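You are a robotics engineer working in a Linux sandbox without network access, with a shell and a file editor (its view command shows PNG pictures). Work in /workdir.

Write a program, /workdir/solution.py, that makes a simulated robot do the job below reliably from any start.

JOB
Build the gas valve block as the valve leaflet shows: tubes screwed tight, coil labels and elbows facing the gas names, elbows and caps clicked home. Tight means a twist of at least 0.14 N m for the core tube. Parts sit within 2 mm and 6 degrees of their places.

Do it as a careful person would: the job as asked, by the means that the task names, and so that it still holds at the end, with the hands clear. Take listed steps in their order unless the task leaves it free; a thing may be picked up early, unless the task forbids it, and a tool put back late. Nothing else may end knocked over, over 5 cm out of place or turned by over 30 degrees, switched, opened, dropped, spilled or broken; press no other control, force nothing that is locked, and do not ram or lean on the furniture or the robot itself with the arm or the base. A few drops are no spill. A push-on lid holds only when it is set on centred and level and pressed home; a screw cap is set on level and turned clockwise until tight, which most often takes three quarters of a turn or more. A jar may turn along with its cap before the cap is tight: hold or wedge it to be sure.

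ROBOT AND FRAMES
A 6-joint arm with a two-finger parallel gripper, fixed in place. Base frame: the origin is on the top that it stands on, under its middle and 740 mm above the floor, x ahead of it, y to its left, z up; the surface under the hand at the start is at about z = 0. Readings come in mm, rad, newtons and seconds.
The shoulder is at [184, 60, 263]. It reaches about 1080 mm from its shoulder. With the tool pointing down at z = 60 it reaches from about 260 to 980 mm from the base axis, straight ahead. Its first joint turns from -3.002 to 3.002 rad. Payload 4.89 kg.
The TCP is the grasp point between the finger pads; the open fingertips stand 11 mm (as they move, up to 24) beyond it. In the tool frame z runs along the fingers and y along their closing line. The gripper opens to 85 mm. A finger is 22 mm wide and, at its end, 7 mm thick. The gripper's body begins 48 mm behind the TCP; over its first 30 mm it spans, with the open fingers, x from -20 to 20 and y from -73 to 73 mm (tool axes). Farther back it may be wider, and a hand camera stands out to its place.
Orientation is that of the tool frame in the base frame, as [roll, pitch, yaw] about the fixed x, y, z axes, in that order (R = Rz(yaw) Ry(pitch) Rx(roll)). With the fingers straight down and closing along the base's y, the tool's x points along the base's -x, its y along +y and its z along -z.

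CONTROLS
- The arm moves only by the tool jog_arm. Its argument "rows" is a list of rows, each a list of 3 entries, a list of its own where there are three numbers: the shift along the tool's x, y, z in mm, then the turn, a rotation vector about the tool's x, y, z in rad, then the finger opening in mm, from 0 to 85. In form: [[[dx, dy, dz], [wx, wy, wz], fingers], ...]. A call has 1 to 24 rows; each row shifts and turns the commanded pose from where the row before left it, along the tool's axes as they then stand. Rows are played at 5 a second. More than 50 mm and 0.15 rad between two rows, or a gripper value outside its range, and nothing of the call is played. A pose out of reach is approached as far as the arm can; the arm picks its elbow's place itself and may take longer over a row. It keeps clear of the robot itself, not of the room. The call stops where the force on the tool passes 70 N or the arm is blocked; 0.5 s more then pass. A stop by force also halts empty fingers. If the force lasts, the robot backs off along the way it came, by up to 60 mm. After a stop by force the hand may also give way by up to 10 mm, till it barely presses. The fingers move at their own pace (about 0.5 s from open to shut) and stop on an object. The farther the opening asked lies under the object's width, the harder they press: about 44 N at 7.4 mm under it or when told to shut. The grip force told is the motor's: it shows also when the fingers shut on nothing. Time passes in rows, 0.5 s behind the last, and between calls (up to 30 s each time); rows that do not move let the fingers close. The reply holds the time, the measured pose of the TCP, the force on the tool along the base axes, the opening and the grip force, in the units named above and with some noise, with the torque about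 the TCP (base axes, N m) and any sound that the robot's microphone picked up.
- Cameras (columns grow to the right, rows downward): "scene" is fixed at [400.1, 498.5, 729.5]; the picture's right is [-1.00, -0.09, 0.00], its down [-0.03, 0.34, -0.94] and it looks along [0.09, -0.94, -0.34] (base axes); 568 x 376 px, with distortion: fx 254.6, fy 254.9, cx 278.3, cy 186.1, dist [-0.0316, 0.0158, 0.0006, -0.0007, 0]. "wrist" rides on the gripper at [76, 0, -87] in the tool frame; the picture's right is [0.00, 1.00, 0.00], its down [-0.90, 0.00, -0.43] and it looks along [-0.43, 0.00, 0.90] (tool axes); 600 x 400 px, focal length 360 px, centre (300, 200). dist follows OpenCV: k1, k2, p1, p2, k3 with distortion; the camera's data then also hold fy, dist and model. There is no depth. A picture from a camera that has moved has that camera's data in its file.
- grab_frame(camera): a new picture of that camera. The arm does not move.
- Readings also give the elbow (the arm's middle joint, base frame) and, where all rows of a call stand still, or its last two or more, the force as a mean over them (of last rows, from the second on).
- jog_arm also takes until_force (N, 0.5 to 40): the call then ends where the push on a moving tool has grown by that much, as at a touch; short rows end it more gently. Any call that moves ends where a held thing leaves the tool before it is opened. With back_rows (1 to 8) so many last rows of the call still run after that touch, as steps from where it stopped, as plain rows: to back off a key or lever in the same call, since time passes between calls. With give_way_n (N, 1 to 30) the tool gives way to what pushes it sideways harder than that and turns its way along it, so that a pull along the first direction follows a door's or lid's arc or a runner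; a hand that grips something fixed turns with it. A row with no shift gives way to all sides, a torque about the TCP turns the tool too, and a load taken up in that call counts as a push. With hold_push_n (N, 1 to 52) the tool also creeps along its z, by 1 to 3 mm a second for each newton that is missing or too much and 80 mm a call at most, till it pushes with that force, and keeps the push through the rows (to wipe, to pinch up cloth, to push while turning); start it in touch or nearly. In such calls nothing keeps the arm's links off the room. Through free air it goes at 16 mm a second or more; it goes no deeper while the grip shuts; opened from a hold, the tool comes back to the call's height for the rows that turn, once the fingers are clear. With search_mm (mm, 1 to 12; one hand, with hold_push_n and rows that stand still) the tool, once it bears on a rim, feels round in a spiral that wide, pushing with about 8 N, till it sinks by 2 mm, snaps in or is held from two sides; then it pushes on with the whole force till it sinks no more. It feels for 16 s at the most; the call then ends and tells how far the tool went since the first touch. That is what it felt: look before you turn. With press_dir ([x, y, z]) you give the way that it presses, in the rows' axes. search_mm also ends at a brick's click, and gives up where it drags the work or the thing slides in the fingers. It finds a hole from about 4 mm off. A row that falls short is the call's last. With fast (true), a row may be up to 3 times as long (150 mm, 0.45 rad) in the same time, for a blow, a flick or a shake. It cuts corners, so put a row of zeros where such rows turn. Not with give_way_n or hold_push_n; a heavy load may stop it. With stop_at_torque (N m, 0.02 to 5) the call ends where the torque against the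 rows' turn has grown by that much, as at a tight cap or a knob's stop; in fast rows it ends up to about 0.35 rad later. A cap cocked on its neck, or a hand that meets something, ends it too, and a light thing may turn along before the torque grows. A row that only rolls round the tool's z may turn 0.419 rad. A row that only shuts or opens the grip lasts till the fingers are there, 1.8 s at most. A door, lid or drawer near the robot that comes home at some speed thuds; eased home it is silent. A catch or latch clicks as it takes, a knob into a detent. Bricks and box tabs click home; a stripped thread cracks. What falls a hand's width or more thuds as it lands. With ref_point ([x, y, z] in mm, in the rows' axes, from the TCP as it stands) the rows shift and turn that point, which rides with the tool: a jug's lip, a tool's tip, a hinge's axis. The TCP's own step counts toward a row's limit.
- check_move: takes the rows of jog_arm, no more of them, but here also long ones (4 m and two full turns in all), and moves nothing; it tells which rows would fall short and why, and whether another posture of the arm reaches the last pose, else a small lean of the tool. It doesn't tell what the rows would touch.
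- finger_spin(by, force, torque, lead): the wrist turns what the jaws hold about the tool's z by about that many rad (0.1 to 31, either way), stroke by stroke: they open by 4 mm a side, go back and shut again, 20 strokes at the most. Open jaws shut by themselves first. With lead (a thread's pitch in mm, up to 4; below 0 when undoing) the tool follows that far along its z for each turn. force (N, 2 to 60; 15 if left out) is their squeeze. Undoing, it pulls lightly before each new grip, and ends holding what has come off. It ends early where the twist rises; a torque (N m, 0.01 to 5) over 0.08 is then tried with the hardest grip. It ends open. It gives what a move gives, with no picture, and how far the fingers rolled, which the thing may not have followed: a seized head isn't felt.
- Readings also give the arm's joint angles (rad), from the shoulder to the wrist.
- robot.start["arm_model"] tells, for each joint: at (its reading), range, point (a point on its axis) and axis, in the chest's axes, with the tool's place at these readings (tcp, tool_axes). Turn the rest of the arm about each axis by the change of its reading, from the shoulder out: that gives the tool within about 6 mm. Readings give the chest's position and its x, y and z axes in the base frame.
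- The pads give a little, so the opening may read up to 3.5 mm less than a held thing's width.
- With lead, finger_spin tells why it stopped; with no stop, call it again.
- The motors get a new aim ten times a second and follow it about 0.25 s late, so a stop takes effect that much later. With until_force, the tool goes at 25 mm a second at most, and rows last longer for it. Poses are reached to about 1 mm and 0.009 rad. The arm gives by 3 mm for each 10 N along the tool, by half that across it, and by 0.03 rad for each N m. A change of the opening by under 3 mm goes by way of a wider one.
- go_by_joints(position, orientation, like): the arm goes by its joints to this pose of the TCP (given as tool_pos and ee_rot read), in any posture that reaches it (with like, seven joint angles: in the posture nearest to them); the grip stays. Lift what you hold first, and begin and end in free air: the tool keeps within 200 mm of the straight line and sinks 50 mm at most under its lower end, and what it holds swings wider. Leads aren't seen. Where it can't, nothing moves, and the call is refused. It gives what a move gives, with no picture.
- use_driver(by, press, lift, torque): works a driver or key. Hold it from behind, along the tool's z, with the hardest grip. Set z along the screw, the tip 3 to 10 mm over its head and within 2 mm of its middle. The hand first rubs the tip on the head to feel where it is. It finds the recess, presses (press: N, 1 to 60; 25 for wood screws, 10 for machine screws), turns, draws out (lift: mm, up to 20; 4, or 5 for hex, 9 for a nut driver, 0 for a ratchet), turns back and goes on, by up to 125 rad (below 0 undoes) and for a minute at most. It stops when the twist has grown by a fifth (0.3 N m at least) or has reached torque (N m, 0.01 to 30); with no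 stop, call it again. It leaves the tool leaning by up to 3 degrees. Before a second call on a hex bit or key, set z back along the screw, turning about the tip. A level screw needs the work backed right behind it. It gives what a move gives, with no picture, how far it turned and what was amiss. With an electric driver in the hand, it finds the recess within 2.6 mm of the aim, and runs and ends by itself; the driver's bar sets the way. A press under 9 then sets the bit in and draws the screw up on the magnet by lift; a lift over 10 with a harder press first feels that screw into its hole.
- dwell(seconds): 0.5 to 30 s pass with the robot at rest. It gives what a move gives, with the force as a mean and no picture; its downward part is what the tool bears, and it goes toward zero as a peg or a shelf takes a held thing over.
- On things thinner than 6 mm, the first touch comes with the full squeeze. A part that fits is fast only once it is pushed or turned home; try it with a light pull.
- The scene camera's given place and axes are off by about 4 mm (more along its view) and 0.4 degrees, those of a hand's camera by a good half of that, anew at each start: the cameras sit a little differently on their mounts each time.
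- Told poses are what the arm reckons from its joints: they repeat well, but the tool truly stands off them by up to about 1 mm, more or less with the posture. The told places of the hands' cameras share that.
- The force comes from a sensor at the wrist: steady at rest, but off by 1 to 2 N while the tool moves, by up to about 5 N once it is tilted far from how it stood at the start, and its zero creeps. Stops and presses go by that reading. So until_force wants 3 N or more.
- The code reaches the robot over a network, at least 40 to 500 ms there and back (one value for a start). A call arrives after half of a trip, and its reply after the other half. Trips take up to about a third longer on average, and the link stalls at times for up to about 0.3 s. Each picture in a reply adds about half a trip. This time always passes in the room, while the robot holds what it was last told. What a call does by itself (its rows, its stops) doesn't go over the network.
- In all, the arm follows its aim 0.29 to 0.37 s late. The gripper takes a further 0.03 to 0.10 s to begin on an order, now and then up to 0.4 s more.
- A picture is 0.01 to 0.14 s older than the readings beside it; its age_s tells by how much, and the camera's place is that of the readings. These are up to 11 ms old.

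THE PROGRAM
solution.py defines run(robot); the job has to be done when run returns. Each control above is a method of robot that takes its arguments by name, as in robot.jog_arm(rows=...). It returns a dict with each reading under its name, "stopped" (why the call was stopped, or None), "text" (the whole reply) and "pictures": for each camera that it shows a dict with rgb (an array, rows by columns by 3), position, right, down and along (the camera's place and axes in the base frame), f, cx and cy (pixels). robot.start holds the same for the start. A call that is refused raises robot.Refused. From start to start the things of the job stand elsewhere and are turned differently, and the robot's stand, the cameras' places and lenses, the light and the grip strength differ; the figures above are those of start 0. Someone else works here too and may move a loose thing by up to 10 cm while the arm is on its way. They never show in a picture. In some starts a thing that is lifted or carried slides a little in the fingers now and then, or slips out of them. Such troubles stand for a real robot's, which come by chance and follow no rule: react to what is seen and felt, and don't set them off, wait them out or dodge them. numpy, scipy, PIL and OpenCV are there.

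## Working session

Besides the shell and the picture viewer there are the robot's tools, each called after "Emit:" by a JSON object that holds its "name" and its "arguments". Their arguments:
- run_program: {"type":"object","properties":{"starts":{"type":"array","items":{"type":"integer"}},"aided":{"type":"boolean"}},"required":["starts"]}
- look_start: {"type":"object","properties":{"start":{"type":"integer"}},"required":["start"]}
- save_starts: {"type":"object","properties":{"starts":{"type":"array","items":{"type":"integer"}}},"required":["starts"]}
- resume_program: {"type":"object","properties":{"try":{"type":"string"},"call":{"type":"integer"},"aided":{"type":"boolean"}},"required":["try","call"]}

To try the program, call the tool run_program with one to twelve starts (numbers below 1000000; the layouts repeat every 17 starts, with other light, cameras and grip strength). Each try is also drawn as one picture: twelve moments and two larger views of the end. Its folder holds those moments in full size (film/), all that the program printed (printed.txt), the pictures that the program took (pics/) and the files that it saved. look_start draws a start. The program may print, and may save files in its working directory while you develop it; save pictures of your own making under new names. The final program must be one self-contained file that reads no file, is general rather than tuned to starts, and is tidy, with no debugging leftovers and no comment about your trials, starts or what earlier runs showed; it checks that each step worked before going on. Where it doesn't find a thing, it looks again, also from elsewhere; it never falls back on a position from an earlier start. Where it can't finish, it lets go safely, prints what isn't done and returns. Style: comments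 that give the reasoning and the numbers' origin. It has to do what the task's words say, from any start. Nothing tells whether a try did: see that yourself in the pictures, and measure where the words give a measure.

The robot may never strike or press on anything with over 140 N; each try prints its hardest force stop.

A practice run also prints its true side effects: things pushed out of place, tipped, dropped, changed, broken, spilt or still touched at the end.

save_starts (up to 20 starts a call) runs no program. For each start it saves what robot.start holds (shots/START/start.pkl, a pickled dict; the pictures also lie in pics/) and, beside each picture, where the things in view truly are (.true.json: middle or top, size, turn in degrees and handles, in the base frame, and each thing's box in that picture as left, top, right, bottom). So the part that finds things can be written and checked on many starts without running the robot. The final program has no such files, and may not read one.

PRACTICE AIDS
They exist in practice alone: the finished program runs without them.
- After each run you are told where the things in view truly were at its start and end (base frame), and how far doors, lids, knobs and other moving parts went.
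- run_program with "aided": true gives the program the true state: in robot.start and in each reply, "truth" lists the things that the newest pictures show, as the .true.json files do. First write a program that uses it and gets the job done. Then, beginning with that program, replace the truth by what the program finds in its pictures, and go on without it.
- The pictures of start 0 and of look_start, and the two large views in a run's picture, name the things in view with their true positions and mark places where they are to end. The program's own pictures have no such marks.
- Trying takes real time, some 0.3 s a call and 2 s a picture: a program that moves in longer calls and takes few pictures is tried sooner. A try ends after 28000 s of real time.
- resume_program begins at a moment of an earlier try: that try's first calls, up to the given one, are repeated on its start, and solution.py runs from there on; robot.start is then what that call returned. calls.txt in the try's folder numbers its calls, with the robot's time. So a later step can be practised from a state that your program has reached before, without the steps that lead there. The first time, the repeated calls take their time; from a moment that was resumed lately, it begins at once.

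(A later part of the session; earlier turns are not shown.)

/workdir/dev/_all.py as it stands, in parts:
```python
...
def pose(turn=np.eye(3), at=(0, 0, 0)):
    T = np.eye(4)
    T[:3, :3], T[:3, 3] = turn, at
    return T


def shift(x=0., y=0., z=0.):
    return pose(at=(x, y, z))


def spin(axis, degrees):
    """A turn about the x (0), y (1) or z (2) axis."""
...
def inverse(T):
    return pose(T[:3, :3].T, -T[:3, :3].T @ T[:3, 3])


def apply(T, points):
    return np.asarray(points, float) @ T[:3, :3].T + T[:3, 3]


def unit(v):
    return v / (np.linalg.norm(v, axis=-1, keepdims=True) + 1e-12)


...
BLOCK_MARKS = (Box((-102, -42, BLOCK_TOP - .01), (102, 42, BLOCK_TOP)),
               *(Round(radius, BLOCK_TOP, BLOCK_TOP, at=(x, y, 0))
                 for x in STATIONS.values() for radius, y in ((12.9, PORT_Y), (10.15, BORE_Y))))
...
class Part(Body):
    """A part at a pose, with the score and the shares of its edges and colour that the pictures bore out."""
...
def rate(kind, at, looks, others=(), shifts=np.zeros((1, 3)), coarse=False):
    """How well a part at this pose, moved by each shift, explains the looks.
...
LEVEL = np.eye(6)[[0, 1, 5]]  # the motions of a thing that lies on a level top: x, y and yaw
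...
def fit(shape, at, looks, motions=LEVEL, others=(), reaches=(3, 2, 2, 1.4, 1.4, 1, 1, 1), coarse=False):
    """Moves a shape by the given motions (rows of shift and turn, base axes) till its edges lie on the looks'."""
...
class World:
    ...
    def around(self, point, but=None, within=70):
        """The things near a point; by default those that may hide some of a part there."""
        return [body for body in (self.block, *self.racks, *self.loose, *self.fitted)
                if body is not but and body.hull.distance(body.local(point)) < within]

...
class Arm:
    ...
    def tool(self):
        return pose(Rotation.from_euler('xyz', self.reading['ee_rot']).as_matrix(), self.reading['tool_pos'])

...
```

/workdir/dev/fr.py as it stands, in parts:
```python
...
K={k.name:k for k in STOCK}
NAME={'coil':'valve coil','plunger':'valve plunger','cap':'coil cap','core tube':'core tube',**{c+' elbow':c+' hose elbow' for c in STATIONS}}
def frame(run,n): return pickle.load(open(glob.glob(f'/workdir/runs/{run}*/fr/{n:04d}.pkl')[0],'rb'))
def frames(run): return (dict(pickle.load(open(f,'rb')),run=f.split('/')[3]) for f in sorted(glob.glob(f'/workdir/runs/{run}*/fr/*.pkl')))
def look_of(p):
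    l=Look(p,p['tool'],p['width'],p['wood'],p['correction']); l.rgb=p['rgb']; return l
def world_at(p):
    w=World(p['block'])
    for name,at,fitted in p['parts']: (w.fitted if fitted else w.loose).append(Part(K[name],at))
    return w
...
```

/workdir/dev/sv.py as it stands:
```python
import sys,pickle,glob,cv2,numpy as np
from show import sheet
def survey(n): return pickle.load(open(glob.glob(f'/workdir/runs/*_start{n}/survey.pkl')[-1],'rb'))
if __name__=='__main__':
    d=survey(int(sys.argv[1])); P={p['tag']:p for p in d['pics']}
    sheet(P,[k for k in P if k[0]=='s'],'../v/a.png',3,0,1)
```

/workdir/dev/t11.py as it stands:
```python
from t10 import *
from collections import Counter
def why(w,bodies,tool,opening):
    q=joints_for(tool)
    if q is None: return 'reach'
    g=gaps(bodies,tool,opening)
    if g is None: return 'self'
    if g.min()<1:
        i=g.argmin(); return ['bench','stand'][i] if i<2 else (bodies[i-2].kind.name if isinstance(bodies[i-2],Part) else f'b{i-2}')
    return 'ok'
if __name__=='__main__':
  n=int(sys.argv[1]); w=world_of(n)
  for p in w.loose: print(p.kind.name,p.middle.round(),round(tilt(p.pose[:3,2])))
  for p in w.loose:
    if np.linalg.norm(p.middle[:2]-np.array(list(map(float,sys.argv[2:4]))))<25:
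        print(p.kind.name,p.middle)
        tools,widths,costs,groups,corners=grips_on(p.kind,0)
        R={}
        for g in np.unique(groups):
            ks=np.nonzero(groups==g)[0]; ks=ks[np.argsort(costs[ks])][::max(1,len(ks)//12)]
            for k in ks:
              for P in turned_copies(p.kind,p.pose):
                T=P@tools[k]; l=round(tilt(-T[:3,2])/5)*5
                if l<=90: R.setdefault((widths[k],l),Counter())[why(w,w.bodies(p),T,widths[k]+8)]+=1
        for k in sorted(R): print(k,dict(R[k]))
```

```bash
cd /workdir && cat src/s7_arm.py src/s8_job.py
```

```text
# ---------------------------------------------------------------------------------------------
# Moving the arm
# ---------------------------------------------------------------------------------------------

class Mishap(Exception):
    """A step did not go as planned."""


MOST_ROWS = 24
TOUCH = 6.  # N: clear of the force reading's error while moving, and too little to shift a part in the fingers


class Arm:
    def __init__(self, robot):
        self.robot, self.reading = robot, robot.start
        self.aim, self.opening = self.tool, 85.
        self.held, self.held_width, self.clicked = None, 0., False

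    @property
    def tool(self):
        return pose(Rotation.from_euler('xyz', self.reading['ee_rot']).as_matrix(), self.reading['tool_pos'])

    @property
    def width(self):
        return max(0., self.reading['width'])

    def rows(self, poses):
        return [[apply(inverse(a), b[:3, 3]).tolist(), turn_between(a, b).tolist(), float(self.opening)]
                for a, b in zip([self.aim, *poses], poses)]

    def call(self, control, **arguments):
        """Runs one of the robot's controls and returns why it stopped, if it did."""
        try:
            self.reading = control(**arguments)
        except self.robot.Refused as refusal:
            raise Mishap(f'a move was refused: {refusal}')
        self.aim, heard = self.tool, str(self.reading.get('heard'))
        if 'snap' in heard or 'pop' in heard:
            self.clicked = heard.rfind('snap') > heard.rfind('pop')
        if self.held and (self.width < self.held_width - 5 or 'left the tool' in str(self.reading['stopped'])):
            self.held = None
            raise Mishap('the part slipped out')
        return self.reading['stopped']

    def follow(self, poses, **options):
        """Plays the poses as rows and returns why it stopped, if it did."""
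        for first in range(0, len(poses), MOST_ROWS):
            some = poses[first:first + MOST_ROWS]
            stopped = self.call(self.robot.jog_arm, rows=self.rows(some), **options)
            if stopped:
                return stopped
            self.aim = some[-1]
        return None

    def move(self, poses, **options):
        stopped = self.follow(poses, **options)
        if stopped:
            raise Mishap(f'a move was stopped: {stopped}')

    def slide(self, goal, step=20., force=TOUCH):
        """Goes straight to a pose, or till it touches something, and returns how far short it ends."""
        self.follow(line(self.aim, goal, step, .05), until_force=force)
        return apart(self.tool, goal)

    def settle_at(self, goal):
        """Ends a move in free air. Stops leave the commanded pose a little off the one kept here, so the
        last step is reckoned from the measured pose."""
        self.aim = self.tool
        self.move(line(self.aim, goal, 20.) + [goal] * 2)

    def fingers(self, opening):
        self.opening = opening
        self.move([self.aim] * 2)

    def can_follow(self, poses):
        some = poses[::-int(np.ceil(len(poses) / MOST_ROWS))][::-1]
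        try:
            return 'would fall short' not in self.robot.check_move(rows=self.rows(some))
        except self.robot.Refused:
            return False

    def travel(self, bodies, goal, opening=None):
        """Goes round the bodies to a pose, with the narrower of the old and the new opening on the way."""
        width = self.width if self.held else min(self.opening, opening)
        for path in itertools.islice(routes(bodies, self.aim, goal, width, self.held), 8):
            if self.can_follow(path):
                self.opening = 0. if self.held else width
                self.move(path)
                self.opening = 0. if self.held else opening
                self.settle_at(goal)
                return True
        return False

    def feel(self):
        """Feels round for the hole, pressing straight down."""
        self.follow([self.aim] * 3, hold_push_n=10, search_mm=3, press_dir=(-self.tool[2, :3]).tolist())
        self.aim = self.tool

    def press(self, force):
        """Presses down till it clicks or bears this force; the arm gives by up to 0.3 mm a newton."""
        self.slide(shift(z=-4 - .3 * force) @ self.aim, 1.5, force)

    def back_off(self, distance=HOVER):
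        self.slide(self.aim @ shift(z=-distance), force=15)
# ---------------------------------------------------------------------------------------------
# The job
# ---------------------------------------------------------------------------------------------

# The leaflet's steps, each as (kind, station).
STAGES = [[(kind or ELBOWS[station], station) for station in STATIONS] for kind in (PLUNGER, TUBE, None, COIL, CAP)]
COVERED_BY = {PLUNGER: TUBE, TUBE: COIL}
CLICKS = (CAP, *ELBOWS.values())
# From 370 mm a picture spans 600 x 400 mm, so these points (block's frame) show each place about twice or more.
SURVEY = [(x, 110) for x in range(-450, 451, 180)] + [(x, -160) for x in range(450, -451, -180)]
WIDE = (5, 4, 3, 3, 2, 2, 1.5, 1.5)  # reaches (px) of a fit that may start some millimetres off
TWIST = .22  # N m: well over the 0.14 asked, for the wrist's reading is noisy
PITCH, THREAD = 1.5, 3.  # mm that a tube sinks in one turn, and till it is tight
TRIES = 12


class Job:
    def __init__(self, robot):
        self.robot, self.arm, self.world = robot, Arm(robot), None
        self.wood, self.correction = None, np.zeros(6)
        self.done = {}

    # --- looking ---

    def frame(self, camera='wrist'):
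        return self.robot.grab_frame(camera=camera)['pictures'][camera]

    def look(self):
        return Look(self.frame(), self.arm.tool, self.arm.width, self.wood, self.correction)

    def travel(self, goal, opening=None):
        if not self.arm.travel(self.world.bodies(), goal, opening):
            raise Mishap('there is no clear way')

    def view(self, point, distance, azimuths, slant):
        """Looks at a point of the block's frame from those of the azimuths to which the camera can get."""
        looks = []
        for azimuth in azimuths:
            options = views(self.world, apply(self.world.block.pose, point), distance, azimuth, slant, self.arm.aim)
            if any(self.arm.travel(self.world.bodies(), tool, 85.) for tool in itertools.islice(options, 5)):
                looks.append(self.look())
        return looks

    def find_block(self):
        """Spots the block from afar and measures it from five sides, which also calibrates the hand camera."""
        start = self.arm.aim
        # 360 mm is well over the leaflets. If the arm hides the block, it draws in and swings aside.
        drawn_in = lifted(shift(*-.25 * start[:2, 3]) @ start, 450, 0)
        for lookout in (lifted(start, 360, 0), drawn_in, spin(2, 30) @ drawn_in, spin(2, -30) @ drawn_in):
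            self.arm.move(line(self.arm.aim, lookout) + [lookout] * 2)
            for camera in ('scene', 'wrist'):
                clarity, block = spot_block([Picture(self.frame(camera))])
                if clarity < .1:
                    continue
                self.world = World(block)
                looks = self.view((0, 0, BLOCK_TOP), 240, (-90, 0, -45, -135, 180), 25)
                if len(looks) < 3:
                    continue
                block, correction, share = calibrate(spot_block(looks[:2])[1], looks, self.correction)
                if share > .75:
                    self.world, self.correction = World(block), correction
                    self.wood = np.median([look.wood for look in looks], 0)
                    return looks
        raise Mishap('the valve block was not found')

    def survey(self, distance=370, slant=0):
        return [look for x, y in SURVEY for look in self.view((x, y, 0), distance, [-90], slant)]

    def get_to_know(self):
        looks = self.find_block()
        overview = self.survey()
        block, self.correction, _ = calibrate(self.world.block.pose, looks + overview, self.correction)
        self.world.move_block(block)
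        self.world.map_bench(overview)
        self.hunt(overview)

    def blind_spots(self, looks):
        """More looks at the places that fewer than two of these show, such as under the robot's plate."""
        more, world = [], self.world
        foot = world.block.local(np.zeros(3))
        for x, y in itertools.product(range(-480, 481, 60), range(-300, 241, 60)):
            point = apply(world.block.pose, (x, y, 20))
            if (len(world.showing(point, looks + more)) < 2
                    and not any(body.holds(point[None])[0] for body in (STAND, world.leaflet, world.clutter))):
                more += self.view((x, y, 20), 300, [np.degrees(np.arctan2(y - foot[1], x - foot[0]))], 40)
        return more

    def hunt(self, looks, surveyed=True):
        """Checks the loose parts against the looks, and looks farther and farther till all are accounted for."""
        rounds = [self.survey] * (not surveyed) + [lambda: self.blind_spots(looks), lambda: self.survey(300, 25)]
        self.world.recheck(looks, self.world.loose)
        for more in [list, *rounds]:
            looks = looks + more()
            for thorough in (False, True):
                self.world.find_missing(looks, thorough)
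            if not any(map(self.world.lacking, STOCK)):
                break

    def sight_block(self, looks, held=()):
        """Refits the block from close by, which takes out the arm's error in this posture."""
        world = self.world
        others = [*world.around(world.block.pose[:3, 3], world.block, 150), *held]
        at = fit(BLOCK_MARKS, world.block.pose, looks, LEVEL, others)
        if not any(matched(BLOCK_MARKS, at, look, others) > .5 for look in looks):
            raise Mishap('the block is not where it was')
        world.move_block(at)

    def follow_block(self):
        """Makes sure of the block, which may have been moved."""
        world, before = self.world, self.world.block.pose
        looks = self.view((0, 0, BLOCK_TOP), 330, (-90, -45), 12)
        for find in (lambda: before, lambda: fit(BLOCK_MARKS, spot_block(looks)[1], looks, reaches=(8, 6, *WIDE))):
            with suppress(Mishap):
                world.move_block(find())
                return self.sight_block(looks)
        world.move_block(before)

    def sight_held(self, look):
        """Refits the part in the fingers, where it may have slid or swung, and returns it in the base frame."""
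        arm, kind, tool = self.arm, self.arm.held.kind, self.arm.tool
        x, y, z = np.c_[tool[:3, :3].T, np.zeros((3, 3))]
        poses = [fit(kind.shape, tool @ arm.held.pose, [look], np.array([x, y]))]
        poses += [fit(kind.shape, shift(z=-drop) @ tool @ arm.held.pose, [look], np.array([x, y, z, np.roll(y, 3)]), (), WIDE)
                  for drop in (0, 4, 8)]
        seen = clearly_best([Part(kind, at, *np.ravel(rate(kind, at, [look]))) for at in poses])
        if seen.plausible:
            arm.held = Part(kind, inverse(tool) @ seen.pose)
        return Part(kind, tool @ arm.held.pose)

    def sight_seated(self, part, looks):
        """Refits the height of a part in its hole, and from two looks also its yaw; False if it is not seen there."""
        others, motions = self.world.around(part.middle, part), FREE[[2, 5] if len(looks) > 1 else [2]]
        at = fit(part.shape, part.pose, looks, motions, others, WIDE)
        _, edges, colour = np.ravel(rate(part.kind, at, looks, others))
        # Steel shows faintly against the block, so less is asked than of a part that is being searched for.
        if edges < .35 or colour < .3:
            return False
        part.pose = upright_or_not(part.kind, at, looks)
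        return True

    # --- handling ---

    def pick(self, part, move):
        """Grips the part and returns the tool's pose there."""
        arm, world = self.arm, self.world
        grip = inverse(part.pose) @ move.pick
        self.travel(move.pick @ shift(z=-HOVER), move.opening)
        if world.recheck([self.look()], [part]):
            raise Mishap('the part is not where it was')
        tool = part.pose @ grip
        arm.settle_at(tool @ shift(z=-HOVER))
        if arm.slide(tool) > 2.5:
            raise Mishap('the fingers met something')
        arm.fingers(0.)
        # The pads give by up to 3.5 mm; a part pinched askew reads wider.
        if not -3.5 < arm.width - move.width < 4:
            arm.fingers(move.opening)
            raise Mishap('the part is not between the fingers')
        # The pads centre and square the part; the rest of the arm's error stays in the grip.
        error = np.r_[apply(inverse(arm.tool), tool[:3, 3]), turn_between(arm.tool, tool)] * [1, 0, 1, 0, 1, 0]
        arm.held = Part(part.kind, nudged(pose(), error) @ inverse(grip))
        arm.held_width, arm.clicked = arm.width, part.clicked
        world.loose.remove(part)
        return tool

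    def insert(self, at, entry):
        """Takes the held part to a pose in the block, given in the block's frame."""
        arm, world = self.arm, self.world

        def goal(up):
            return shift(z=up) @ world.block.pose @ at @ inverse(arm.held.pose)

        self.travel(goal(entry + 15))
        for _ in range(3):
            look = self.look()
            self.sight_block([look], [self.sight_held(look)])
            arm.move(line(arm.aim, goal(entry + 5), 10., .05))
            arm.settle_at(goal(entry + 5))
            arm.slide(goal(0), 2.5)
            if (arm.tool - goal(0))[2, 3] > 2.5:
                arm.feel()
            if (arm.tool - goal(0))[2, 3] < max(3, entry / 3):
                return
            arm.move(line(arm.aim, shift(z=(goal(entry + 15) - arm.aim)[2, 3]) @ arm.aim, 10.))
            arm.settle_at(goal(entry + 15))
        raise Mishap('the part does not go in')

    def set_down(self, way):
        """Sets the held part down along these poses."""
        self.travel(way[0])
        for tool in way[1:]:
            self.arm.slide(tool, 4.)

    def let_go(self):
        """Opens, backs off and returns the part as it should now stand."""
        arm = self.arm
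        part = Part(arm.held.kind, arm.tool @ arm.held.pose)
        part.clicked, arm.held = arm.clicked, None
        self.world.loose.append(part)
        arm.fingers(arm.width + LET_GO)
        arm.back_off()
        return part

    def carry(self, part, move, target, home):
        """Takes a part to the target, which is its seat if home, and checks that it stands there."""
        arm, world = self.arm, self.world
        at = move.place @ inverse(move.pick) @ part.pose
        in_block = inverse(world.block.pose) @ at
        tool = self.pick(part, move)
        way = [step @ tool for step in move.way_out]
        try:
            turning = is_in(part, target) and swivel(world, part, tool, at, move.width)
            if turning:
                arm.move(turning)
                arm.slide(shift(z=(at - arm.aim @ arm.held.pose)[2, 3]) @ arm.aim, 2.5)
            else:
                arm.move([stage for a, b in zip([arm.aim, *way], way) for stage in line(a, b, 10.)])
                if target.entry:
                    self.insert(in_block, target.entry)
                else:
                    self.set_down([shift(z=up) @ at @ inverse(arm.held.pose) for up in (25, 0)])
            if home and part.kind in CLICKS and not arm.clicked:
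                arm.press(18)
        except Mishap:
            if arm.held:
                self.set_down(way[::-1] + [tool])
                self.let_go()
            raise
        part = self.let_go()
        if target.entry:
            part.pose = world.block.pose @ in_block
            there = self.sight_seated(part, [self.look()])
        else:
            there = not world.recheck([self.look()], [part])
        if not there:
            raise Mishap('the part does not stand where it was put')

    def over(self, part, height, opening):
        """Goes over a part in the block with the fingers straight down; returns the pose that has the
        fingertips at a height in the part's frame."""
        def at_yaw(yaw):
            return shift(*part.pose[:3, 3]) @ spin(2, yaw) @ shift(z=height + fingertip(opening)) @ spin(0, 180)

        def cost(yaw):
            crowded = crowding(self.world.bodies(part), [(shift(z=up) @ at_yaw(yaw), opening) for up in (0, HOVER)])
            return crowded + .2 * abs(joints_for(at_yaw(yaw))[5]) if crowded < np.inf else crowded

        yaw = min(range(0, 360, 15), key=cost)
        if cost(yaw) == np.inf:
            raise Mishap('the part cannot be reached from above')
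        self.travel(shift(z=HOVER) @ at_yaw(yaw), opening)
        self.sight_block([self.look()])
        self.arm.settle_at(shift(z=HOVER) @ at_yaw(yaw))
        return at_yaw(yaw)

    def screw_tight(self, tube, seat):
        """Turns the tube by its nut; that takes about 23 rad of the fingers' roll."""
        arm = self.arm
        to_go = np.clip(THREAD + (tube.pose - seat.poses[0])[2, 3], 0, THREAD)
        tube.pose = seat.poses[0] @ shift(z=to_go - THREAD)
        grip = self.over(tube, 10.5, 38)
        if arm.slide(grip) > 2.5:
            raise Mishap('the fingers met something')
        stops = (arm.call(self.robot.finger_spin, by=12, lead=PITCH, torque=TWIST, force=20) for _ in range(4))
        twisted = 'twist' in next(filter(None, stops), '')
        sunk = (grip - arm.tool)[2, 3]
        if twisted and sunk < to_go - 2:
            # A twist that comes too soon means that the tube is cocked, so it is eased for another try.
            arm.call(self.robot.finger_spin, by=-4, lead=-PITCH, force=40)
            twisted = False
        arm.fingers(38.)
        arm.back_off()
        if not twisted:
            raise Mishap('the tube does not get tight')
        tube.pose = tube.pose @ shift(z=-to_go)

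    def click_home(self, part):
        """Presses on the part's top with the shut fingertips, twice as hard as a click takes."""
        arm = self.arm
        top = self.over(part, part.hull.high[2], 0)
        arm.slide(shift(z=4) @ top)
        arm.press(30)
        missed = abs((arm.tool - top)[2, 3]) > 3.5
        arm.back_off()
        if missed:
            raise Mishap('the part could not be pressed home')
        part.clicked = True

    # --- the steps ---

    def fill(self, kind, station):
        """Fits a part of this kind at the station, trying other ways as things go wrong."""
        world, failures = self.world, 0
        for _ in range(TRIES):
            seat = seat_for(world, kind, station)
            part = next((part for part in world.loose if part.kind is kind and sits_right(part, seat)), None)
            try:
                if part is None:
                    options = list(itertools.islice(plans(world, kind, seat, self.arm.aim), 1 + failures // 2))
                    if not options:
                        raise Mishap('no such part is in reach')
                    part, move, target = options[-1]
                    self.carry(part, move, target, target is seat)
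                    continue
                if kind is TUBE:
                    self.screw_tight(part, seat)
                elif kind in CLICKS and not part.clicked:
                    self.click_home(part)
                world.loose.remove(part)
                world.fitted.append(part)
                self.done[kind, station] = part
                return
            except Mishap as mishap:
                print(f'{kind.name}, {station} station: {mishap}')
                failures += 1
                self.recover()
        raise Mishap(f'the {kind.name} of the {station} station could not be fitted')

    def come_free(self):
        """Sets down what the hand may still hold, and draws it back."""
        arm = self.arm
        if arm.held:
            arm.slide(shift(z=-arm.aim[2, 3]) @ arm.aim, 4.)
            self.let_go()
        elif self.world and clearance(self.world.bodies(), arm.aim, arm.width) < 10:
            arm.back_off()

    def recover(self):
        """Looks anew at the block and at the place where something went wrong."""
        x, y, _ = self.world.block.local(self.arm.aim[:3, 3])
        with suppress(Mishap):
            self.come_free()
            looks = self.view((x, y, 10), 300, (-90, -10, -170), 25)
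            self.follow_block()
            self.hunt(looks, surveyed=False)

    def inspect(self):
        """Looks at the fitted parts from the front. Those that are amiss count as loose again."""
        world, looks = self.world, self.view((0, 0, 60), 240, (-115, -65), 40)
        try:
            self.sight_block(looks)
        except Mishap:
            return self.follow_block()
        for (kind, station), part in list(self.done.items()):
            seat = seat_for(world, kind, station)
            if (COVERED_BY.get(kind), station) not in self.done and not (
                    self.sight_seated(part, looks) and sits_right(part, seat)
                    and (kind is not TUBE or (part.pose - seat.poses[0])[2, 3] < -THREAD / 2)):
                print(f'{kind.name}, {station} station: it does not sit right')
                del self.done[kind, station]
                world.fitted.remove(part)
                world.loose.append(part)

    def build(self):
        self.get_to_know()
        steps = []
        for stage in STAGES:
            steps += stage
            for _ in range(4):
                for step in steps:
                    if step not in self.done:
                        self.fill(*step)
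                self.inspect()
                if len(self.done) == len(steps):
                    break
            else:
                raise Mishap('a part cannot be made to sit right')


def run(robot):
    job = Job(robot)
    try:
        job.build()
    except Mishap as mishap:
        print(f'Stopped: {mishap}.')
        with suppress(Mishap):
            job.come_free()
    left = [f'{kind.name} ({station})' for stage in STAGES for kind, station in stage if (kind, station) not in job.done]
    print('Not done: ' + ', '.join(left) if left else 'The valve block is built.')
```

```bash
cd /workdir && cat dev/trace.py dev/fr.py dev/lg.sh dev/vw.py dev/build.py dev/ed.py dev/t10.py; ls runs | tail -30; df -h . | tail -1
```

```text
# ---- dev only: tracing ----
import pickle, traceback, time, sys, os
np.set_printoptions(precision=1, suppress=True, linewidth=200, legacy='1.25')
_LOG = open('log.txt', 'w', buffering=1)
_S = {'n': 0, 'depth': 0, 'job': None, 'truth': [], 'pics': 0}
def log(*a): print('  ' * _S['depth'] + ' '.join(map(str, a)), file=_LOG)
_NAME = {'coil': 'valve coil', 'plunger': 'valve plunger', 'cap': 'coil cap', 'core tube': 'core tube', **{c + ' elbow': c + ' hose elbow' for c in STATIONS}}
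def _b(p):
    w = _S['job'].world if _S['job'] else None
    return (w.block.local(np.array(p, float)) if w else np.array(p, float)).round(1)
def _err(kind, at):
    c = [x for x in _S['truth'] or [] if x['name'] == _NAME[kind.name]]
    if not c: return ''
    m = Part(kind, at).middle
    x = min(c, key=lambda x: np.linalg.norm(m - x['centre']))
    yaw = (np.degrees(np.arctan2(at[1, 0], at[0, 0])) - x['yaw'] + 180) % 360 - 180
    return f"[err {m - x['centre']} tilt {tilt(at[:3, 2]):.0f}/{x['tilt']}" + ('' if kind.is_round else f' yaw {yaw:.0f}') + ']'
def _d(v):
    if isinstance(v, Part): return f'<{v.kind.name} {_b(v.pose[:3, 3])} t{tilt(v.pose[:3, 2]):.0f}>'
    if isinstance(v, Kind): return v.name
    if isinstance(v, Move): return f'<move c{v.cost:.1f} w{v.width:.0f} o{v.opening:.0f} lean {tilt(-v.pick[:3, 2]):.0f}/{tilt(-v.place[:3, 2]):.0f}>'
    if isinstance(v, Target): return f'<target {_b(v.poses[0][:3, 3])}>'
    if isinstance(v, np.ndarray): return str(_b(v[:3, 3])) if v.shape == (4, 4) else str(v)
    if isinstance(v, (list, tuple)): return f'[{len(v)}]' if len(v) > 3 or any(not np.isscalar(u) for u in v) else str(v)
    if isinstance(v, (Look, Picture)): return 'look'
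    if isinstance(v, float): return f'{v:.1f}'
    return str(v)[:40]
class _Proxy:
    def __init__(s, robot): s._r = robot; s.start = robot.start; s.Refused = robot.Refused
    def __getattr__(s, name):
        f = getattr(s._r, name)
        def call(**kw):
            _S['n'] += 1
            try: r = f(**kw)
            except s.Refused as e:
                log(f"#{_S['n']} {name} REFUSED {e}"); raise
            if name == 'grab_frame':
                _S['truth'] = r.get('truth'); job = _S['job']
                p = dict(r['pictures'][kw['camera']]); p.update(tool=job.arm.tool, width=job.arm.width, truth=r.get('truth'), n=_S['n'],
                    held=job.arm.held and (job.arm.held.kind.name, job.arm.held.pose), wood=job.wood, correction=job.correction,
                    block=job.world and job.world.block.pose,
                    parts=job.world and [(q.kind.name, q.pose, q in job.world.fitted) for q in job.world.loose + job.world.fitted])
                os.makedirs('fr', exist_ok=True); pickle.dump(p, open(f"fr/{_S['n']:04d}.pkl", 'wb'))
                log(f"#{_S['n']} grab {kw['camera']}")
            elif name == 'check_move':
                if 'would fall short' in r: log(f"#{_S['n']} check SHORT", r['text'][:150])
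            else:
                o = {k: v for k, v in kw.items() if k != 'rows'}
                log(f"#{_S['n']} t{r['t']:.0f} {name[:3]} {len(kw.get('rows', []))} {o or ''} -> {_b(r['tool_pos'])} F{np.array(r['force'])} w{r['width']}", str(r['stopped'] or '').split(';')[0].replace('the force on the tool changed by as much as was asked', 'FORCE'), r.get('heard') or '')
            return r
        return call
def _trace(cls, name):
    f = getattr(cls, name)
    def g(self, *a, **k):
        log(f'> {name}', *map(_d, a), *[f'{n}={_d(v)}' for n, v in k.items()]); _S['depth'] += 1
        try:
            r = f(self, *a, **k)
            if r is not None and name not in ('view', 'survey'): log('=', _d(r), _err(r.kind, r.pose) if isinstance(r, Part) else '')
            return r
        except Mishap as e:
            log('! MISHAP', e); raise
        finally: _S['depth'] -= 1
    setattr(cls, name, g)
for _n, _f in list(vars(Job).items()):
    if callable(_f) and _n not in ('__init__', 'frame', 'look', 'travel', 'view'): _trace(Job, _n)
_init = Job.__init__
def _ji(s, robot): _S['job'] = s; _init(s, robot)
Job.__init__ = _ji
_settle = World.settle
def _recheck_wrap(f):
    def g(self, looks, parts, *a, **k):
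        parts = list(parts); before = [p.pose for p in parts]; seen = {}
        def st(self, kind, at, looks, but=None):
            r = _settle(self, kind, at, looks, but); seen[id(but)] = r; return r
        World.settle = st
        try: r = f(self, looks, parts, *a, **k)
        finally: World.settle = _settle
        for p, b in zip(parts, before):
            q = seen.get(id(p))
            if q and (len(parts) < 6 or p not in self.loose): log('recheck', _d(q), f'moved {apart(b, q.pose):.1f} e{q.edges:.2f} c{q.colour:.2f}', _err(q.kind, q.pose), '' if p in self.loose else 'GONE')
        return r
    return g
World.recheck = _recheck_wrap(World.recheck)
def _fm_wrap(f):
    def g(self, *a, **k):
        old = list(self.loose); t = time.process_time(); f(self, *a, **k)
        for q in self.loose:
            if q not in old: log('found', _d(q), f'e{q.edges:.2f} c{q.colour:.2f}', _err(q.kind, q.pose) if len(old) else '')
        log('lacking', {k.name: self.lacking(k) for k in STOCK if self.lacking(k)}, f'cpu {time.process_time() - t:.0f}')
    return g
World.find_missing = _fm_wrap(World.find_missing)
_rate = rate
def rate(kind, at, looks, *a, **k):
    r = _rate(kind, at, looks, *a, **k)
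    if any(sys._getframe(k).f_code.co_name.startswith('sight') for k in (1, 2)): log('rate', kind.name, _b(at[:3, 3]), f'{r[0][0]:.0f} e{r[1][0]:.2f} c{r[2][0]:.2f}', _err(kind, at))
    return r
_matched = matched
def matched(shape, at, look, *a, **k):
    r = _matched(shape, at, look, *a, **k)
    if any(sys._getframe(k).f_code.co_name.startswith('sight') for k in (1, 2)): log('matched', f'{r:.2f}', _b(at[:3, 3]))
    return r
_print = print
_run = run
def run(robot):
    try: _run(_Proxy(robot))
    except Exception:
        s = traceback.format_exc(); log(s); _print(s[-600:])
    _print('calls', _S['n'], 'cpu', round(time.process_time()))
import sys,os; sys.path.insert(0,'/workdir/dev')
import build,pickle,glob,time
build.load(globals())
np.set_printoptions(precision=2,suppress=True,linewidth=200,legacy='1.25')
K={k.name:k for k in STOCK}
NAME={'coil':'valve coil','plunger':'valve plunger','cap':'coil cap','core tube':'core tube',**{c+' elbow':c+' hose elbow' for c in STATIONS}}
def frame(run,n): return pickle.load(open(glob.glob(f'/workdir/runs/{run}*/fr/{n:04d}.pkl')[0],'rb'))
def frames(run): return (dict(pickle.load(open(f,'rb')),run=f.split('/')[3]) for f in sorted(glob.glob(f'/workdir/runs/{run}*/fr/*.pkl')))
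def look_of(p):
    l=Look(p,p['tool'],p['width'],p['wood'],p['correction']); l.rgb=p['rgb']; return l
def world_at(p):
    w=World(p['block'])
    for name,at,fitted in p['parts']: (w.fitted if fitted else w.loose).append(Part(K[name],at))
    return w
def overlay(l,items,k=2):
    im=cv2.resize(l.rgb[...,::-1],None,fx=k,fy=k,interpolation=cv2.INTER_CUBIC)
    for shape,at,*rest in items:
        pts,_=outline(shape,at,l,*rest)
        for q in (l.project(apply(at,pts))+.5)*k: cv2.circle(im,tuple(q.astype(int)),1,(0,0,255),-1)
    return im
#!/bin/bash
# lg.sh run from-pattern count
sed -n "/$2/,\$p" /workdir/runs/$1*/log.txt | sed 's/^ *//' | grep -v "grab wrist\|^> sight\|^= \[\|jog [0-9]*  -> .* w85" | sed "s/{'until_force': \([0-9.]*\)}/u\1/; s/'press_dir.*}//" | cut -c1-${4:-150} | head -${3:-40}
# vw.py run:n[:x,y,z] ... -> crops round a block-frame point
from fr import *
ims=[]
for a in sys.argv[1:]:
    run,n,*r=a.split(':'); p=frame(run,int(n)); l=look_of(p); im=p['rgb'][...,::-1]
    if r:
        h=int(r[1]) if len(r)>1 else 100
        c=l.project(apply(p['block'],[float(v) for v in r[0].split(',')])).astype(int); c=np.clip(c,0,[599,399])
        im=cv2.copyMakeBorder(im,h,h,h,h,0)[c[1]:c[1]+2*h,c[0]:c[0]+2*h]; im=cv2.resize(im,(400,400),interpolation=cv2.INTER_CUBIC)
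    im=im.copy(); cv2.putText(im,f'{run[-3:]}:{n}',(4,16),0,.55,(255,255,0),1); ims.append(im)
cols=3 if ims[0].shape[1]==400 else 2
while len(ims)%cols and len(ims)>cols: ims.append(ims[0]*0)
cv2.imwrite('/workdir/v/a.png',np.vstack([np.hstack(ims[i:i+cols]) for i in range(0,len(ims),cols)]))
import sys,glob,os
def source(extra=()):
    return '\n\n'.join(open(f).read().rstrip('\n')+'\n' for f in sorted(glob.glob('/workdir/src/s*.py'))+list(extra))
def load(g,extra=()):
    open('/workdir/dev/_all.py','w').write(source(extra))
    exec(compile(source(extra),'/workdir/dev/_all.py','exec'),g)
if __name__=='__main__':
    open('/workdir/solution.py','w').write(source(sys.argv[1:]))
def sub(p,*pairs):
    p='/workdir/'+p; s=open(p).read()
    for a,b in pairs:
        assert s.count(a)==1,(p,a,s.count(a))
        s=s.replace(a,b)
    open(p,'w').write(s)
from t1 import *
np.set_printoptions(legacy='1.25')
def world_of(n):
    import os
    B,L,T=prepared(n); w=World(B); w.map_bench(L)
    K={k.name:k for k in STOCK}
    w.loose=[Part(K[a],P,1,1,1) for a,P in pickle.load(open(f'../v/loose{n}.pkl','rb'))]
    if n==108: w.loose.append(Part(PLUNGER,shift(154.5,-160),1,1,1))
    return w
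if __name__=='__main__':
  for n in map(int,sys.argv[1:]):
    w=world_of(n); now=w.block.pose@view_pose((0,0,43),300,-90,25); out=[]; t0=time.time()
    for kinds in ([PLUNGER]*3,[TUBE]*3,list(ELBOWS.values()),[COIL]*3,[CAP]*3):
        for kind,st in zip(kinds,STATIONS):
          seat=seat_for(w,kind,st)
          for k in range(4):
            o=next(plans(w,kind,seat,now),None)
            if not o:
                p=[p for p in w.loose if p.kind is kind][0]; out.append(f'\n   NONE {kind.name} tilt {tilt(p.pose[:3,2]):.0f} {p.middle.round()} {apply(inverse(w.block.pose),p.middle).round()}\n'); break
            p,m,tg=o
            r1=next(routes(w.bodies(),now,m.pick@shift(z=-HOVER),m.opening),None)
            held=Part(p.kind,inverse(m.pick)@p.pose); now=shift(z=tg.entry+15)@m.place
            sw=is_in(p,seat) and swivel(w,p,m.pick,seat.poses[0],m.width)
            r2=sw or next(routes(w.bodies(p),m.way_out[-1]@m.pick,now,m.width,held),None); now=m.place@shift(z=-HOVER)
            p.pose=m.place@held.pose
            tag='' if tg is seat else f' PORT{np.degrees(turn_between(seat.poses[0],p.pose)[2]):.0f}' if tg.entry else ' BENCH'
            if m.cost>3.5 or tag or not(r1 and r2) or k: out.append(f"{p.kind.name[:4]}{tag} {m.cost:.1f} w{m.width:.0f}+{m.opening-m.width:.0f} l{tilt(-m.pick[:3,2]):.0f}/{tilt(-m.place[:3,2]):.0f}{' sw' if sw else ''}{' aside' if m.way_out[0][2,3]<20 else ''}{'' if r1 else ' NOROUTE1'}{'' if r2 else ' NOROUTE2'} |")
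            if tg is seat: break
          w.loose.remove(p); w.fitted.append(Part(kind,seat.poses[0]@shift(z=-3*(kind is TUBE))))
    print(n,round(time.time()-t0),'s',*out,flush=True)
010_start102
010_start103
010_start104
010_start105
011_start101
011_start102
011_start106
012_start106
012_start107
012_start108
012_start109
012_start110
012_start111
012_start112
012_start113
012_start114
012_start115
012_start116
012_start118
013_start101
013_start106
014_start106
015_start119
015_start120
015_start121
015_start122
015_start123
015_start124
015_start125
015_start126
/dev/vda        252G  2.7G   79G   4% /
```

```bash
cd /workdir && for r in runs/015_start*; do grep -n -B9 "slipped out" $r/log.txt | head -11 | sed 's/  */ /g' | cut -c1-190; done; python -c "import scipy,numpy,cv2;print(scipy.__version__,numpy.__version__,cv2.__version__)"; ls runs/015_start119; cat dev/t1.py
```

```text
94- rate plunger [-66.2 19.6 58.4] 37 e0.52 c0.83 [err [-0.4 0.5 0.4] tilt 0/0]
95- rate plunger [-66.3 18.8 57.5] 38 e0.53 c0.83 [err [-0.3 1.1 -0.4] tilt 0/0]
96- rate plunger [-66.2 19. 57.9] 37 e0.52 c0.83 [err [-0.3 0.8 -0.1] tilt 0/0]
97- rate plunger [-66.2 19. 57.9] 37 e0.52 c0.83 [err [-0.3 0.8 -0. ] tilt 0/0]
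98- = <plunger [-66.2 19.6 58.4] t0> [err [-0.4 0.5 0.4] tilt 0/0]
99- > sight_block [1] [1]
100- #83 t124 jog 2 -> [-65.9 19.9 96.1] F[ 0.6 1.2 -0.2] w11.5 
101- #84 t126 jog 3 -> [-66. 19.9 96.3] F[ 0.4 1. -0.1] w11.5 
102- #85 t128 jog 9 {'until_force': 6.0} -> [-65.6 19.7 78.8] F[-0.2 0.7 0.6] w0.0 stopped in row 9: FORCE 
103: ! MISHAP the part slipped out
104: ! MISHAP the part slipped out
364- #232 t590 jog 3 -> [-94.3 114.2 93.3] F[-0.2 -1.1 0.9] w49.0 
365- #233 t593 jog 3 {'until_force': 6.0} -> [-94.1 114.2 32.8] F[ 0.2 -0.5 0.6] w49.0 
366- #234 t594 jog 2 -> [-94.1 114.3 32.8] F[ 0. -0.4 0.8] w32.4 
367- = [-94.1 114.3 33. ] 
368- #235 t596 jog 6 -> [-94. 113.8 87.8] F[-0.7 -1.2 -0.8] w32.4 
369- > set_down [2]
370- #237 t600 jog 16 -> [ 3.1 -297.8 58.7] F[ 0.5 -1.5 0.4] w32.4 
371- #238 t602 jog 3 -> [ 3.4 -296.7 57.7] F[-0.1 -1.1 0.4] w32.4 
372- #239 t604 jog 7 {'until_force': 6.0} -> [ 3.7 -296.9 39. ] F[-0.5 -1.2 2.3] w0.0 stopped in row 7: FORCE 
373: ! MISHAP the part slipped out
374: ! MISHAP the part slipped out
1.16.1 2.3.5 4.12.0
calls.txt
film
film.png
fr
log.txt
pics
printed.txt
solution.py
import build,time
from sv import *
build.load(globals())
np.set_printoptions(precision=2,suppress=True,linewidth=200)
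ALL=list(range(102,117))+[100,118]
def truth_of(d):
    T={}
    for p in d['pics']:
        for x in p['truth']: T[(x['name'],round(x['centre'][0]/4),round(x['centre'][1]/4))]=x
    return list(T.values())
def prepared(n,verbose=False):
    d=survey(n); t=time.time()
    import os
    f=f'/workdir/v/cal{n}.pkl'
    if verbose or not os.path.exists(f):
        L=[Look(p,p['tool'],85) for p in d['pics'][:5]]
        s2,B2=spot_block(L[:2]); 
        B3,corr,m=calibrate(B2,L,np.zeros(6)); B0=B3; c0=corr
        wood=np.median([k.wood for k in L],0)
        L=[Look(p,p['tool'],85,wood,corr) for p in d['pics']]
        B3,corr,m=calibrate(B3,L,corr)
        pickle.dump((B3,corr,wood),open(f,'wb'))
    B3,corr,wood=pickle.load(open(f,'rb'))
    L=[Look(p,p['tool'],85,wood,corr) for p in d['pics']]
    for l,p in zip(L,d['pics']): l.rgb=p['rgb']; l.tag=p['tag']
    T=truth_of(d)
    if verbose:
        tr=[x for x in T if 'manifold' in x['name']][0]
        print(n,(inverse(B3)@B0)[:3,3],B3[2,3].round(2),'err',apply(inverse(B3),tr['centre']),round(np.degrees(np.arctan2(B3[1,0],B3[0,0]))-tr['yaw'],1)%360,corr[:3],corr[3:]*1000,(corr-c0)[:3],(corr-c0)[3:]*1000,round(m,2),round(time.time()-t,1))
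    return B3,L,T
if __name__=='__main__':
    for n in ALL: prepared(n,True)
```

```bash
cd /workdir/dev && export OMP_NUM_THREADS=1 && cat t13.py t15.py | head -50; cat > t18.py <<'E'
from fr import *
rows={}
for p in frames(sys.argv[1]):
    if not p['held'] or not p['truth']: continue
    l=look_of(p); kind=K[p['held'][0]]; tool=p['tool']; at0=tool@p['held'][1]; w=world_at(p)
    tb=[x for x in p['truth'] if 'manifold' in x['name']]
    c=[x for x in p['truth'] if x['name']==NAME[kind.name]]
    if not tb or not c: continue
    x,y,z=np.c_[tool[:3,:3].T,np.zeros((3,3))]
    A=fit(kind.shape,at0,[l],np.array([x,y]))
    others=[*w.around(w.block.pose[:3,3],w.block,150),Part(kind,A)]
    B=fit(BLOCK_MARKS,w.block.pose,[l],LEVEL,others)
    # block error at the seat
    T=shift(*tb[0]['centre'][:2])@spin(2,tb[0]['yaw'])
    if T[:3,0]@B[:3,0]<0: T=T@spin(2,180)
    seat=apply(inverse(B),at0[:3,3]); off=-2
    be=(apply(B,seat)-apply(T,seat+[0,off,0]))[:2]
    be0=(apply(w.block.pose,seat)-apply(T,seat+[0,off,0]))[:2]
    m=lambda at: Part(kind,at).middle
    t=min(c,key=lambda q:np.linalg.norm(m(at0)-q['centre']))['centre']
    def rel(at,be): 
        e=m(at)-t; e[:2]-=be; return np.r_[e@unit(tool[:3,0]*[1,1,0]),e@unit(tool[:3,1]*[1,1,0]),e[2]]
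    r=np.ravel(rate(kind,A,[l]))
    rows.setdefault(kind.name.split()[-1],[]).append(np.r_[rel(at0,be0),rel(at0,be),rel(A,be),r[1],be0@B[:2,:2],be@B[:2,:2]])
for k,v in rows.items():
    v=np.array(v); print(k,len(v),'\n mean',v.mean(0),'\n std ',v.std(0),'\n max ',abs(v).max(0),'min e',v[:,9].min())
E
python t18.py 015
```

```text
from t11 import *
n=int(sys.argv[1]); w=world_of(n); st=sys.argv[2]; kind=ELBOWS[st]
w.loose=[x for x in w.loose if x.kind not in (PLUNGER,TUBE)]
for s in STATIONS: w.fitted.append(Part(TUBE,seat_for(w,TUBE,s).poses[0]@shift(z=-3)))
p=[x for x in w.loose if x.kind is kind][0]; print(p.middle,p.pose[2,:3],'block',w.block.pose[:3,3],w.block.pose[:3,0],'robot',apply(inverse(w.block.pose),(0,0,0)))
tools,widths,costs,groups,corners=grips_on(kind,0); seat=seat_for(w,kind,st)
at=seat.poses[0]@shift(z=PERCH)
for g in np.unique(groups):
    ks=np.nonzero(groups==g)[0]
    if widths[ks[0]]<20: continue
    T=p.pose@tools[ks[0]]; l1=tilt(-T[:3,2]); l2=tilt(-(at@tools[ks[0]])[:3,2])
    if l1>76 or l2>76: continue
    h1=(corners[ks]@p.pose[2]).min(1); h2=(corners[ks]@at[2]).min(1)-43
    ok=(h1>1.3)&(h2>1.3); 
    if not ok.any(): print(l1,l2,'no corners'); continue
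    k=ks[ok][np.argmin(costs[ks][ok]+4/h1[ok]+4/h2[ok])]
    print(round(l1),round(l2),'cam up at pick',T[2,0]>0,'cost',costs[k].round(1),'pick',pick_option(w,p,p.pose@tools[k],32.5)[0],why(w,w.bodies(p),p.pose@tools[k],40))
    print('     ',[(y,why(w,w.bodies(p),at@spin(2,y)@tools[k],40.5)[:4],round(place_cost(w.bodies(p),at@spin(2,y)@tools[k],32.5,9),1)) for y in range(0,360,15) if why(w,w.bodies(p),at@spin(2,y)@tools[k],40.5) not in('core tube','reach')])
from t11 import *
for n,c in ((104,'green'),(113,'red')):
    w=world_of(n); p=[x for x in w.loose if x.kind is ELBOWS[c]][0]; Bi=inverse(w.block.pose)
    w.loose=[x for x in w.loose if x.kind not in (PLUNGER,TUBE)]
    print((Bi@p.pose).round(2)[:3]); print('leaflet',(Bi@w.furniture[0].pose).round(2)[:2],'robot',Bi[:3,3],[(x.kind.name,apply(Bi,x.middle)) for x in w.loose if x is not p and apart(x.pose,p.pose)<120],[apply(Bi,r.pose[:3,3]) for r in w.racks])
    for skew in (0,-10,10):
      tools,widths,costs,groups,corners=grips_on(p.kind,skew)
      for g in np.unique(groups):
        ks=np.nonzero(groups==g)[0]; h=(corners[ks]@p.pose[2]).min(1)
        if not (h>1.3).any(): continue
        k=ks[h>1.3][np.argmin(costs[ks][h>1.3])]; T=p.pose@tools[k]
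        if tilt(-T[:3,2])>65: continue
        q=joints_for(T)
        if q is None: continue
        links=arm_at(q)[1]
        print(skew,widths[k],round(tilt(-T[:3,2])),(Bi@T)[:3,2],q[2].round(2),[round(min(w.furniture[0].distance(np.linspace(a,b,8)))-r) for a,b,r in links[2:]],round(w.furniture[0].distance(apply(T,hand_balls(40)[0])).min()),[why(w,w.bodies(p),T@shift(z=-b),widths[k]+8)[:4] for b in (0,30,60)],why(w,w.bodies(p),shift(z=55)@T,widths[k]))
plunger 29 
 mean [-0.02 -0.01  0.83 -0.04 -0.07  0.83 -0.25 -0.01  0.97  0.54 -0.01  0.31 -0.01  0.29] 
 std  [1.55 0.63 8.63 1.59 0.61 8.63 1.94 0.48 8.92 0.19 0.55 0.62 0.53 0.63] 
 max  [ 5.97  1.39 31.06  6.23  1.3  31.06  6.79  1.58 32.33  0.77  1.06  1.39  0.94  1.48] min e 0.08685553775114171
tube 9 
 mean [ 0.01 -0.56 -0.06  0.03 -0.68 -0.06  0.09  0.05 -0.05  0.69 -0.81 -0.2  -0.95 -0.28] 
 std  [0.47 0.47 0.42 0.6  0.45 0.42 0.59 0.34 0.41 0.02 0.39 0.64 0.28 0.67] 
 max  [0.85 1.43 1.1  1.17 1.49 1.1  1.09 0.59 1.09 0.73 1.17 1.18 1.31 1.09] min e 0.6490762829780579
elbow 10 
 mean [ 0.25  0.25  0.29  0.33 -0.09  0.29 -0.11  0.01  0.34  0.76 -0.62 -0.79 -0.87 -0.76] 
 std  [1.02 1.21 0.51 0.87 1.4  0.51 0.5  0.68 0.6  0.03 0.37 0.63 0.63 0.6 ] 
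 max  [2.09 2.75 1.32 1.63 2.47 1.32 1.41 1.2  1.18 0.8  1.21 1.8  2.4  1.56] min e 0.7011154174804688
coil 9 
 mean [ 0.44  0.07  0.05  0.27  0.17  0.05 -0.21  0.24  0.05  0.69 -0.53 -0.57 -0.59 -0.58] 
 std  [1.59 0.56 0.47 1.66 0.65 0.47 0.41 0.61 0.47 0.06 0.32 0.62 0.32 0.68] 
 max  [2.77 1.02 1.09 2.74 1.2  1.09 0.75 1.19 1.1  0.77 0.99 1.29 1.01 1.74] min e 0.5636143684387207
cap 9 
 mean [-0.39 -0.39 -0.26 -0.27 -0.3  -0.26 -0.3   0.28 -0.28  0.75 -0.38 -0.74 -0.36 -0.58] 
 std  [0.45 0.7  0.33 0.34 0.64 0.33 0.32 0.35 0.33 0.03 0.32 0.71 0.38 0.63] 
 max  [1.06 1.36 0.75 0.86 0.87 0.75 1.03 0.8  0.75 0.79 0.75 1.68 0.87 1.42] min e 0.6816810325339988
```

```bash
cd /workdir && grep -h "GONE" runs/01[345]*/log.txt | sed 's/^ *//' | cut -c1-140 | head -20; cd dev; python - <<'E'
from fr import *
p=frame('015_start119',81) if glob.glob('/workdir/runs/015_start119/fr/0081.pkl') else None
fs=list(frames('015_start119'))
print([f['n'] for f in fs][:80])
for x in fs[8]['truth']: print({k:v for k,v in x.items() if k!='box'})
E
sed -n '104,175p' /workdir/runs/015_start119/log.txt | sed 's/^ *//' | grep -v "jog" | cut -c1-150 | head -40
```

```text
recheck <plunger [-66.7  24.1  27. ] t0> moved 4.2 e0.04 c0.92 [err [ -2.9 -12.3  -3. ] tilt 0/46] GONE
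recheck <plunger [-391.8   55.6   -8.6] t11> moved 12.0 e0.17 c0.53 [err [10.  -7.3  5.1] tilt 11/90] GONE
recheck <plunger [ -42.9 -302.9    1.8] t20> moved 2.9 e0.05 c0.07 [err [-3.4 -0.6  0.6] tilt 20/0] GONE
recheck <core tube [-217.6 -123.1   16.9] t100> moved 0.6 e0.51 c0.82 [err [-0.6 -0.5 -0. ] tilt 100/99] GONE
recheck <plunger [-0.5 20.7 33.4] t0> moved 0.8 e0.33 c0.98 [err [2.  0.6 6.4] tilt 0/0] GONE
recheck <plunger [-241.6 -131.9   -5.3] t7> moved 1.6 e0.20 c0.06 [err [24.8  7.3  8.5] tilt 7/90] GONE
[2, 6, 10, 14, 18, 22, 26, 30, 34, 38, 42, 46, 50, 54, 58, 62, 66, 70, 74, 82, 89, 93, 97, 101, 105, 109, 113, 117, 121, 125, 129, 133, 137, 141, 145, 153, 160, 167, 171, 175, 179, 183, 187, 191, 199, 206, 213, 230, 234, 238, 242, 246, 250, 262, 266, 270, 274, 278, 282, 286, 294, 301, 308, 325, 329, 333, 337, 341, 345, 349, 353, 357, 361, 365, 369, 373, 377, 381, 385, 389]
{'name': 'valve plunger', 'centre': [592.0, -388.0, 20.0], 'size': [12.0, 12.0, 40.0], 'yaw': -146.0, 'tilt': 0, 'foot_top_z': [0.0, 40.0]}
{'name': 'valve coil', 'centre': [207.0, -434.0, 17.0], 'size': [32.0, 47.0, 34.0], 'yaw': -89.0, 'tilt': 0, 'foot_top_z': [0.0, 34.0]}
{'name': 'valve plunger', 'centre': [899.0, -345.0, 20.0], 'size': [12.0, 12.0, 40.0], 'yaw': -48.0, 'tilt': 0, 'foot_top_z': [0.0, 40.0]}
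{'name': 'valve coil', 'centre': [289.0, -306.0, 22.0], 'size': [32.0, 47.0, 34.0], 'yaw': 153.0, 'tilt': 0, 'foot_top_z': [5.0, 39.0]}
{'name': 'valve plunger', 'centre': [763.0, -166.0, 20.0], 'size': [12.0, 12.0, 40.0], 'yaw': -92.0, 'tilt': 0, 'foot_top_z': [0.0, 40.0]}
{'name': 'valve coil', 'centre': [236.0, -128.0, 17.0], 'size': [32.0, 47.0, 34.0], 'yaw': 112.0, 'tilt': 0, 'foot_top_z': [0.0, 34.0]}
{'name': 'core tube', 'centre': [837.0, -384.0, 30.0], 'size': [28.0, 28.0, 60.0], 'yaw': -62.0, 'tilt': 0, 'foot_top_z': [0.0, 60.0]}
{'name': 'coil cap', 'centre': [606.0, -161.0, 6.0], 'size': [22.0, 22.0, 12.0], 'yaw': 40.0, 'tilt': 0, 'foot_top_z': [0.0, 13.0]}
{'name': 'green hose elbow', 'centre': [673.0, -436.0, 8.0], 'size': [16.0, 32.0, 31.0], 'yaw': -26.0, 'tilt': 90, 'foot_top_z': [0.0, 16.0]}
{'name': 'core tube', 'centre': [715.0, -135.0, 12.0], 'size': [28.0, 28.0, 60.0], 'yaw': -167.0, 'tilt': 99, 'foot_top_z': [-13.0, 36.0]}
{'name': 'coil cap', 'centre': [396.0, -197.0, 6.0], 'size': [22.0, 22.0, 12.0], 'yaw': 71.0, 'tilt': 0, 'foot_top_z': [0.0, 13.0]}
{'name': 'red hose elbow', 'centre': [861.0, -173.0, 9.0], 'size': [16.0, 32.0, 31.0], 'yaw': 96.0, 'tilt': 37, 'foot_top_z': [-13.0, 31.0]}
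{'name': 'core tube', 'centre': [760.0, -443.0, 30.0], 'size': [28.0, 28.0, 60.0], 'yaw': 77.0, 'tilt': 0, 'foot_top_z': [0.0, 60.0]}
{'name': 'coil cap', 'centre': [328.0, -251.0, 11.0], 'size': [22.0, 22.0, 12.0], 'yaw': -81.0, 'tilt': 0, 'foot_top_z': [5.0, 18.0]}
{'name': 'valve leaflet', 'centre': [488.0, -550.0, 133.0], 'size': [420.0, 193.0, 265.0], 'yaw': 179.0, 'tilt': 0, 'foot_top_z': [0.0, 265.0]}
{'name': 'gas manifold', 'centre': [500.0, -290.0, 22.0], 'size': [240.0, 116.0, 43.0], 'yaw': -180.0, 'tilt': 0, 'foot_top_z': [0.0, 43.0]}
! MISHAP the part slipped out
> recover
> come_free
> follow_block
#89 grab wrist
#93 grab wrist
> sight_block [2]
> hunt [] surveyed=False
lacking {'plunger': 1} cpu 0
lacking {'plunger': 1} cpu 0
> survey
#97 grab wrist
#101 grab wrist
#105 grab wrist
#109 grab wrist
#113 grab wrist
#117 grab wrist
#121 grab wrist
#125 grab wrist
#129 grab wrist
#133 grab wrist
#137 grab wrist
#141 grab wrist
lacking {'plunger': 1} cpu 2
found <plunger [-183.6  -60.1   26.4] t122> e0.62 c0.79 [err [-91.7 -74.4  -4.1] tilt 122/0]
lacking {} cpu 4
> carry <plunger [-263.  -122.5   -0. ] t0> <move c3.3 w12 o28 lean 0/0> <target [-66.  20.  27.]> True
> pick <plunger [-263.  -122.5   -0. ] t0> <move c3.3 w12 o28 lean 0/0>
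#145 grab wrist
recheck <plunger [-263.2 -122.7   -0. ] t0> moved 0.2 e0.83 c0.41 [err [-0.2  0.2  0. ] tilt 0/0] 
= [-263.2 -122.7   46. ] 
> insert [ 565.9 -307.7   27. ] 16
#153 grab wrist
> sight_held look
rate plunger [-66.3  20.8  58.4] 48 e0.66 c0.79 [err [-0.2  0.   0.4] tilt 1/1]
rate plunger [-65.7  21.9  56.8] 51 e0.67 c0.79 [err [-0.8 -1.  -1.1] tilt 1/1]
```

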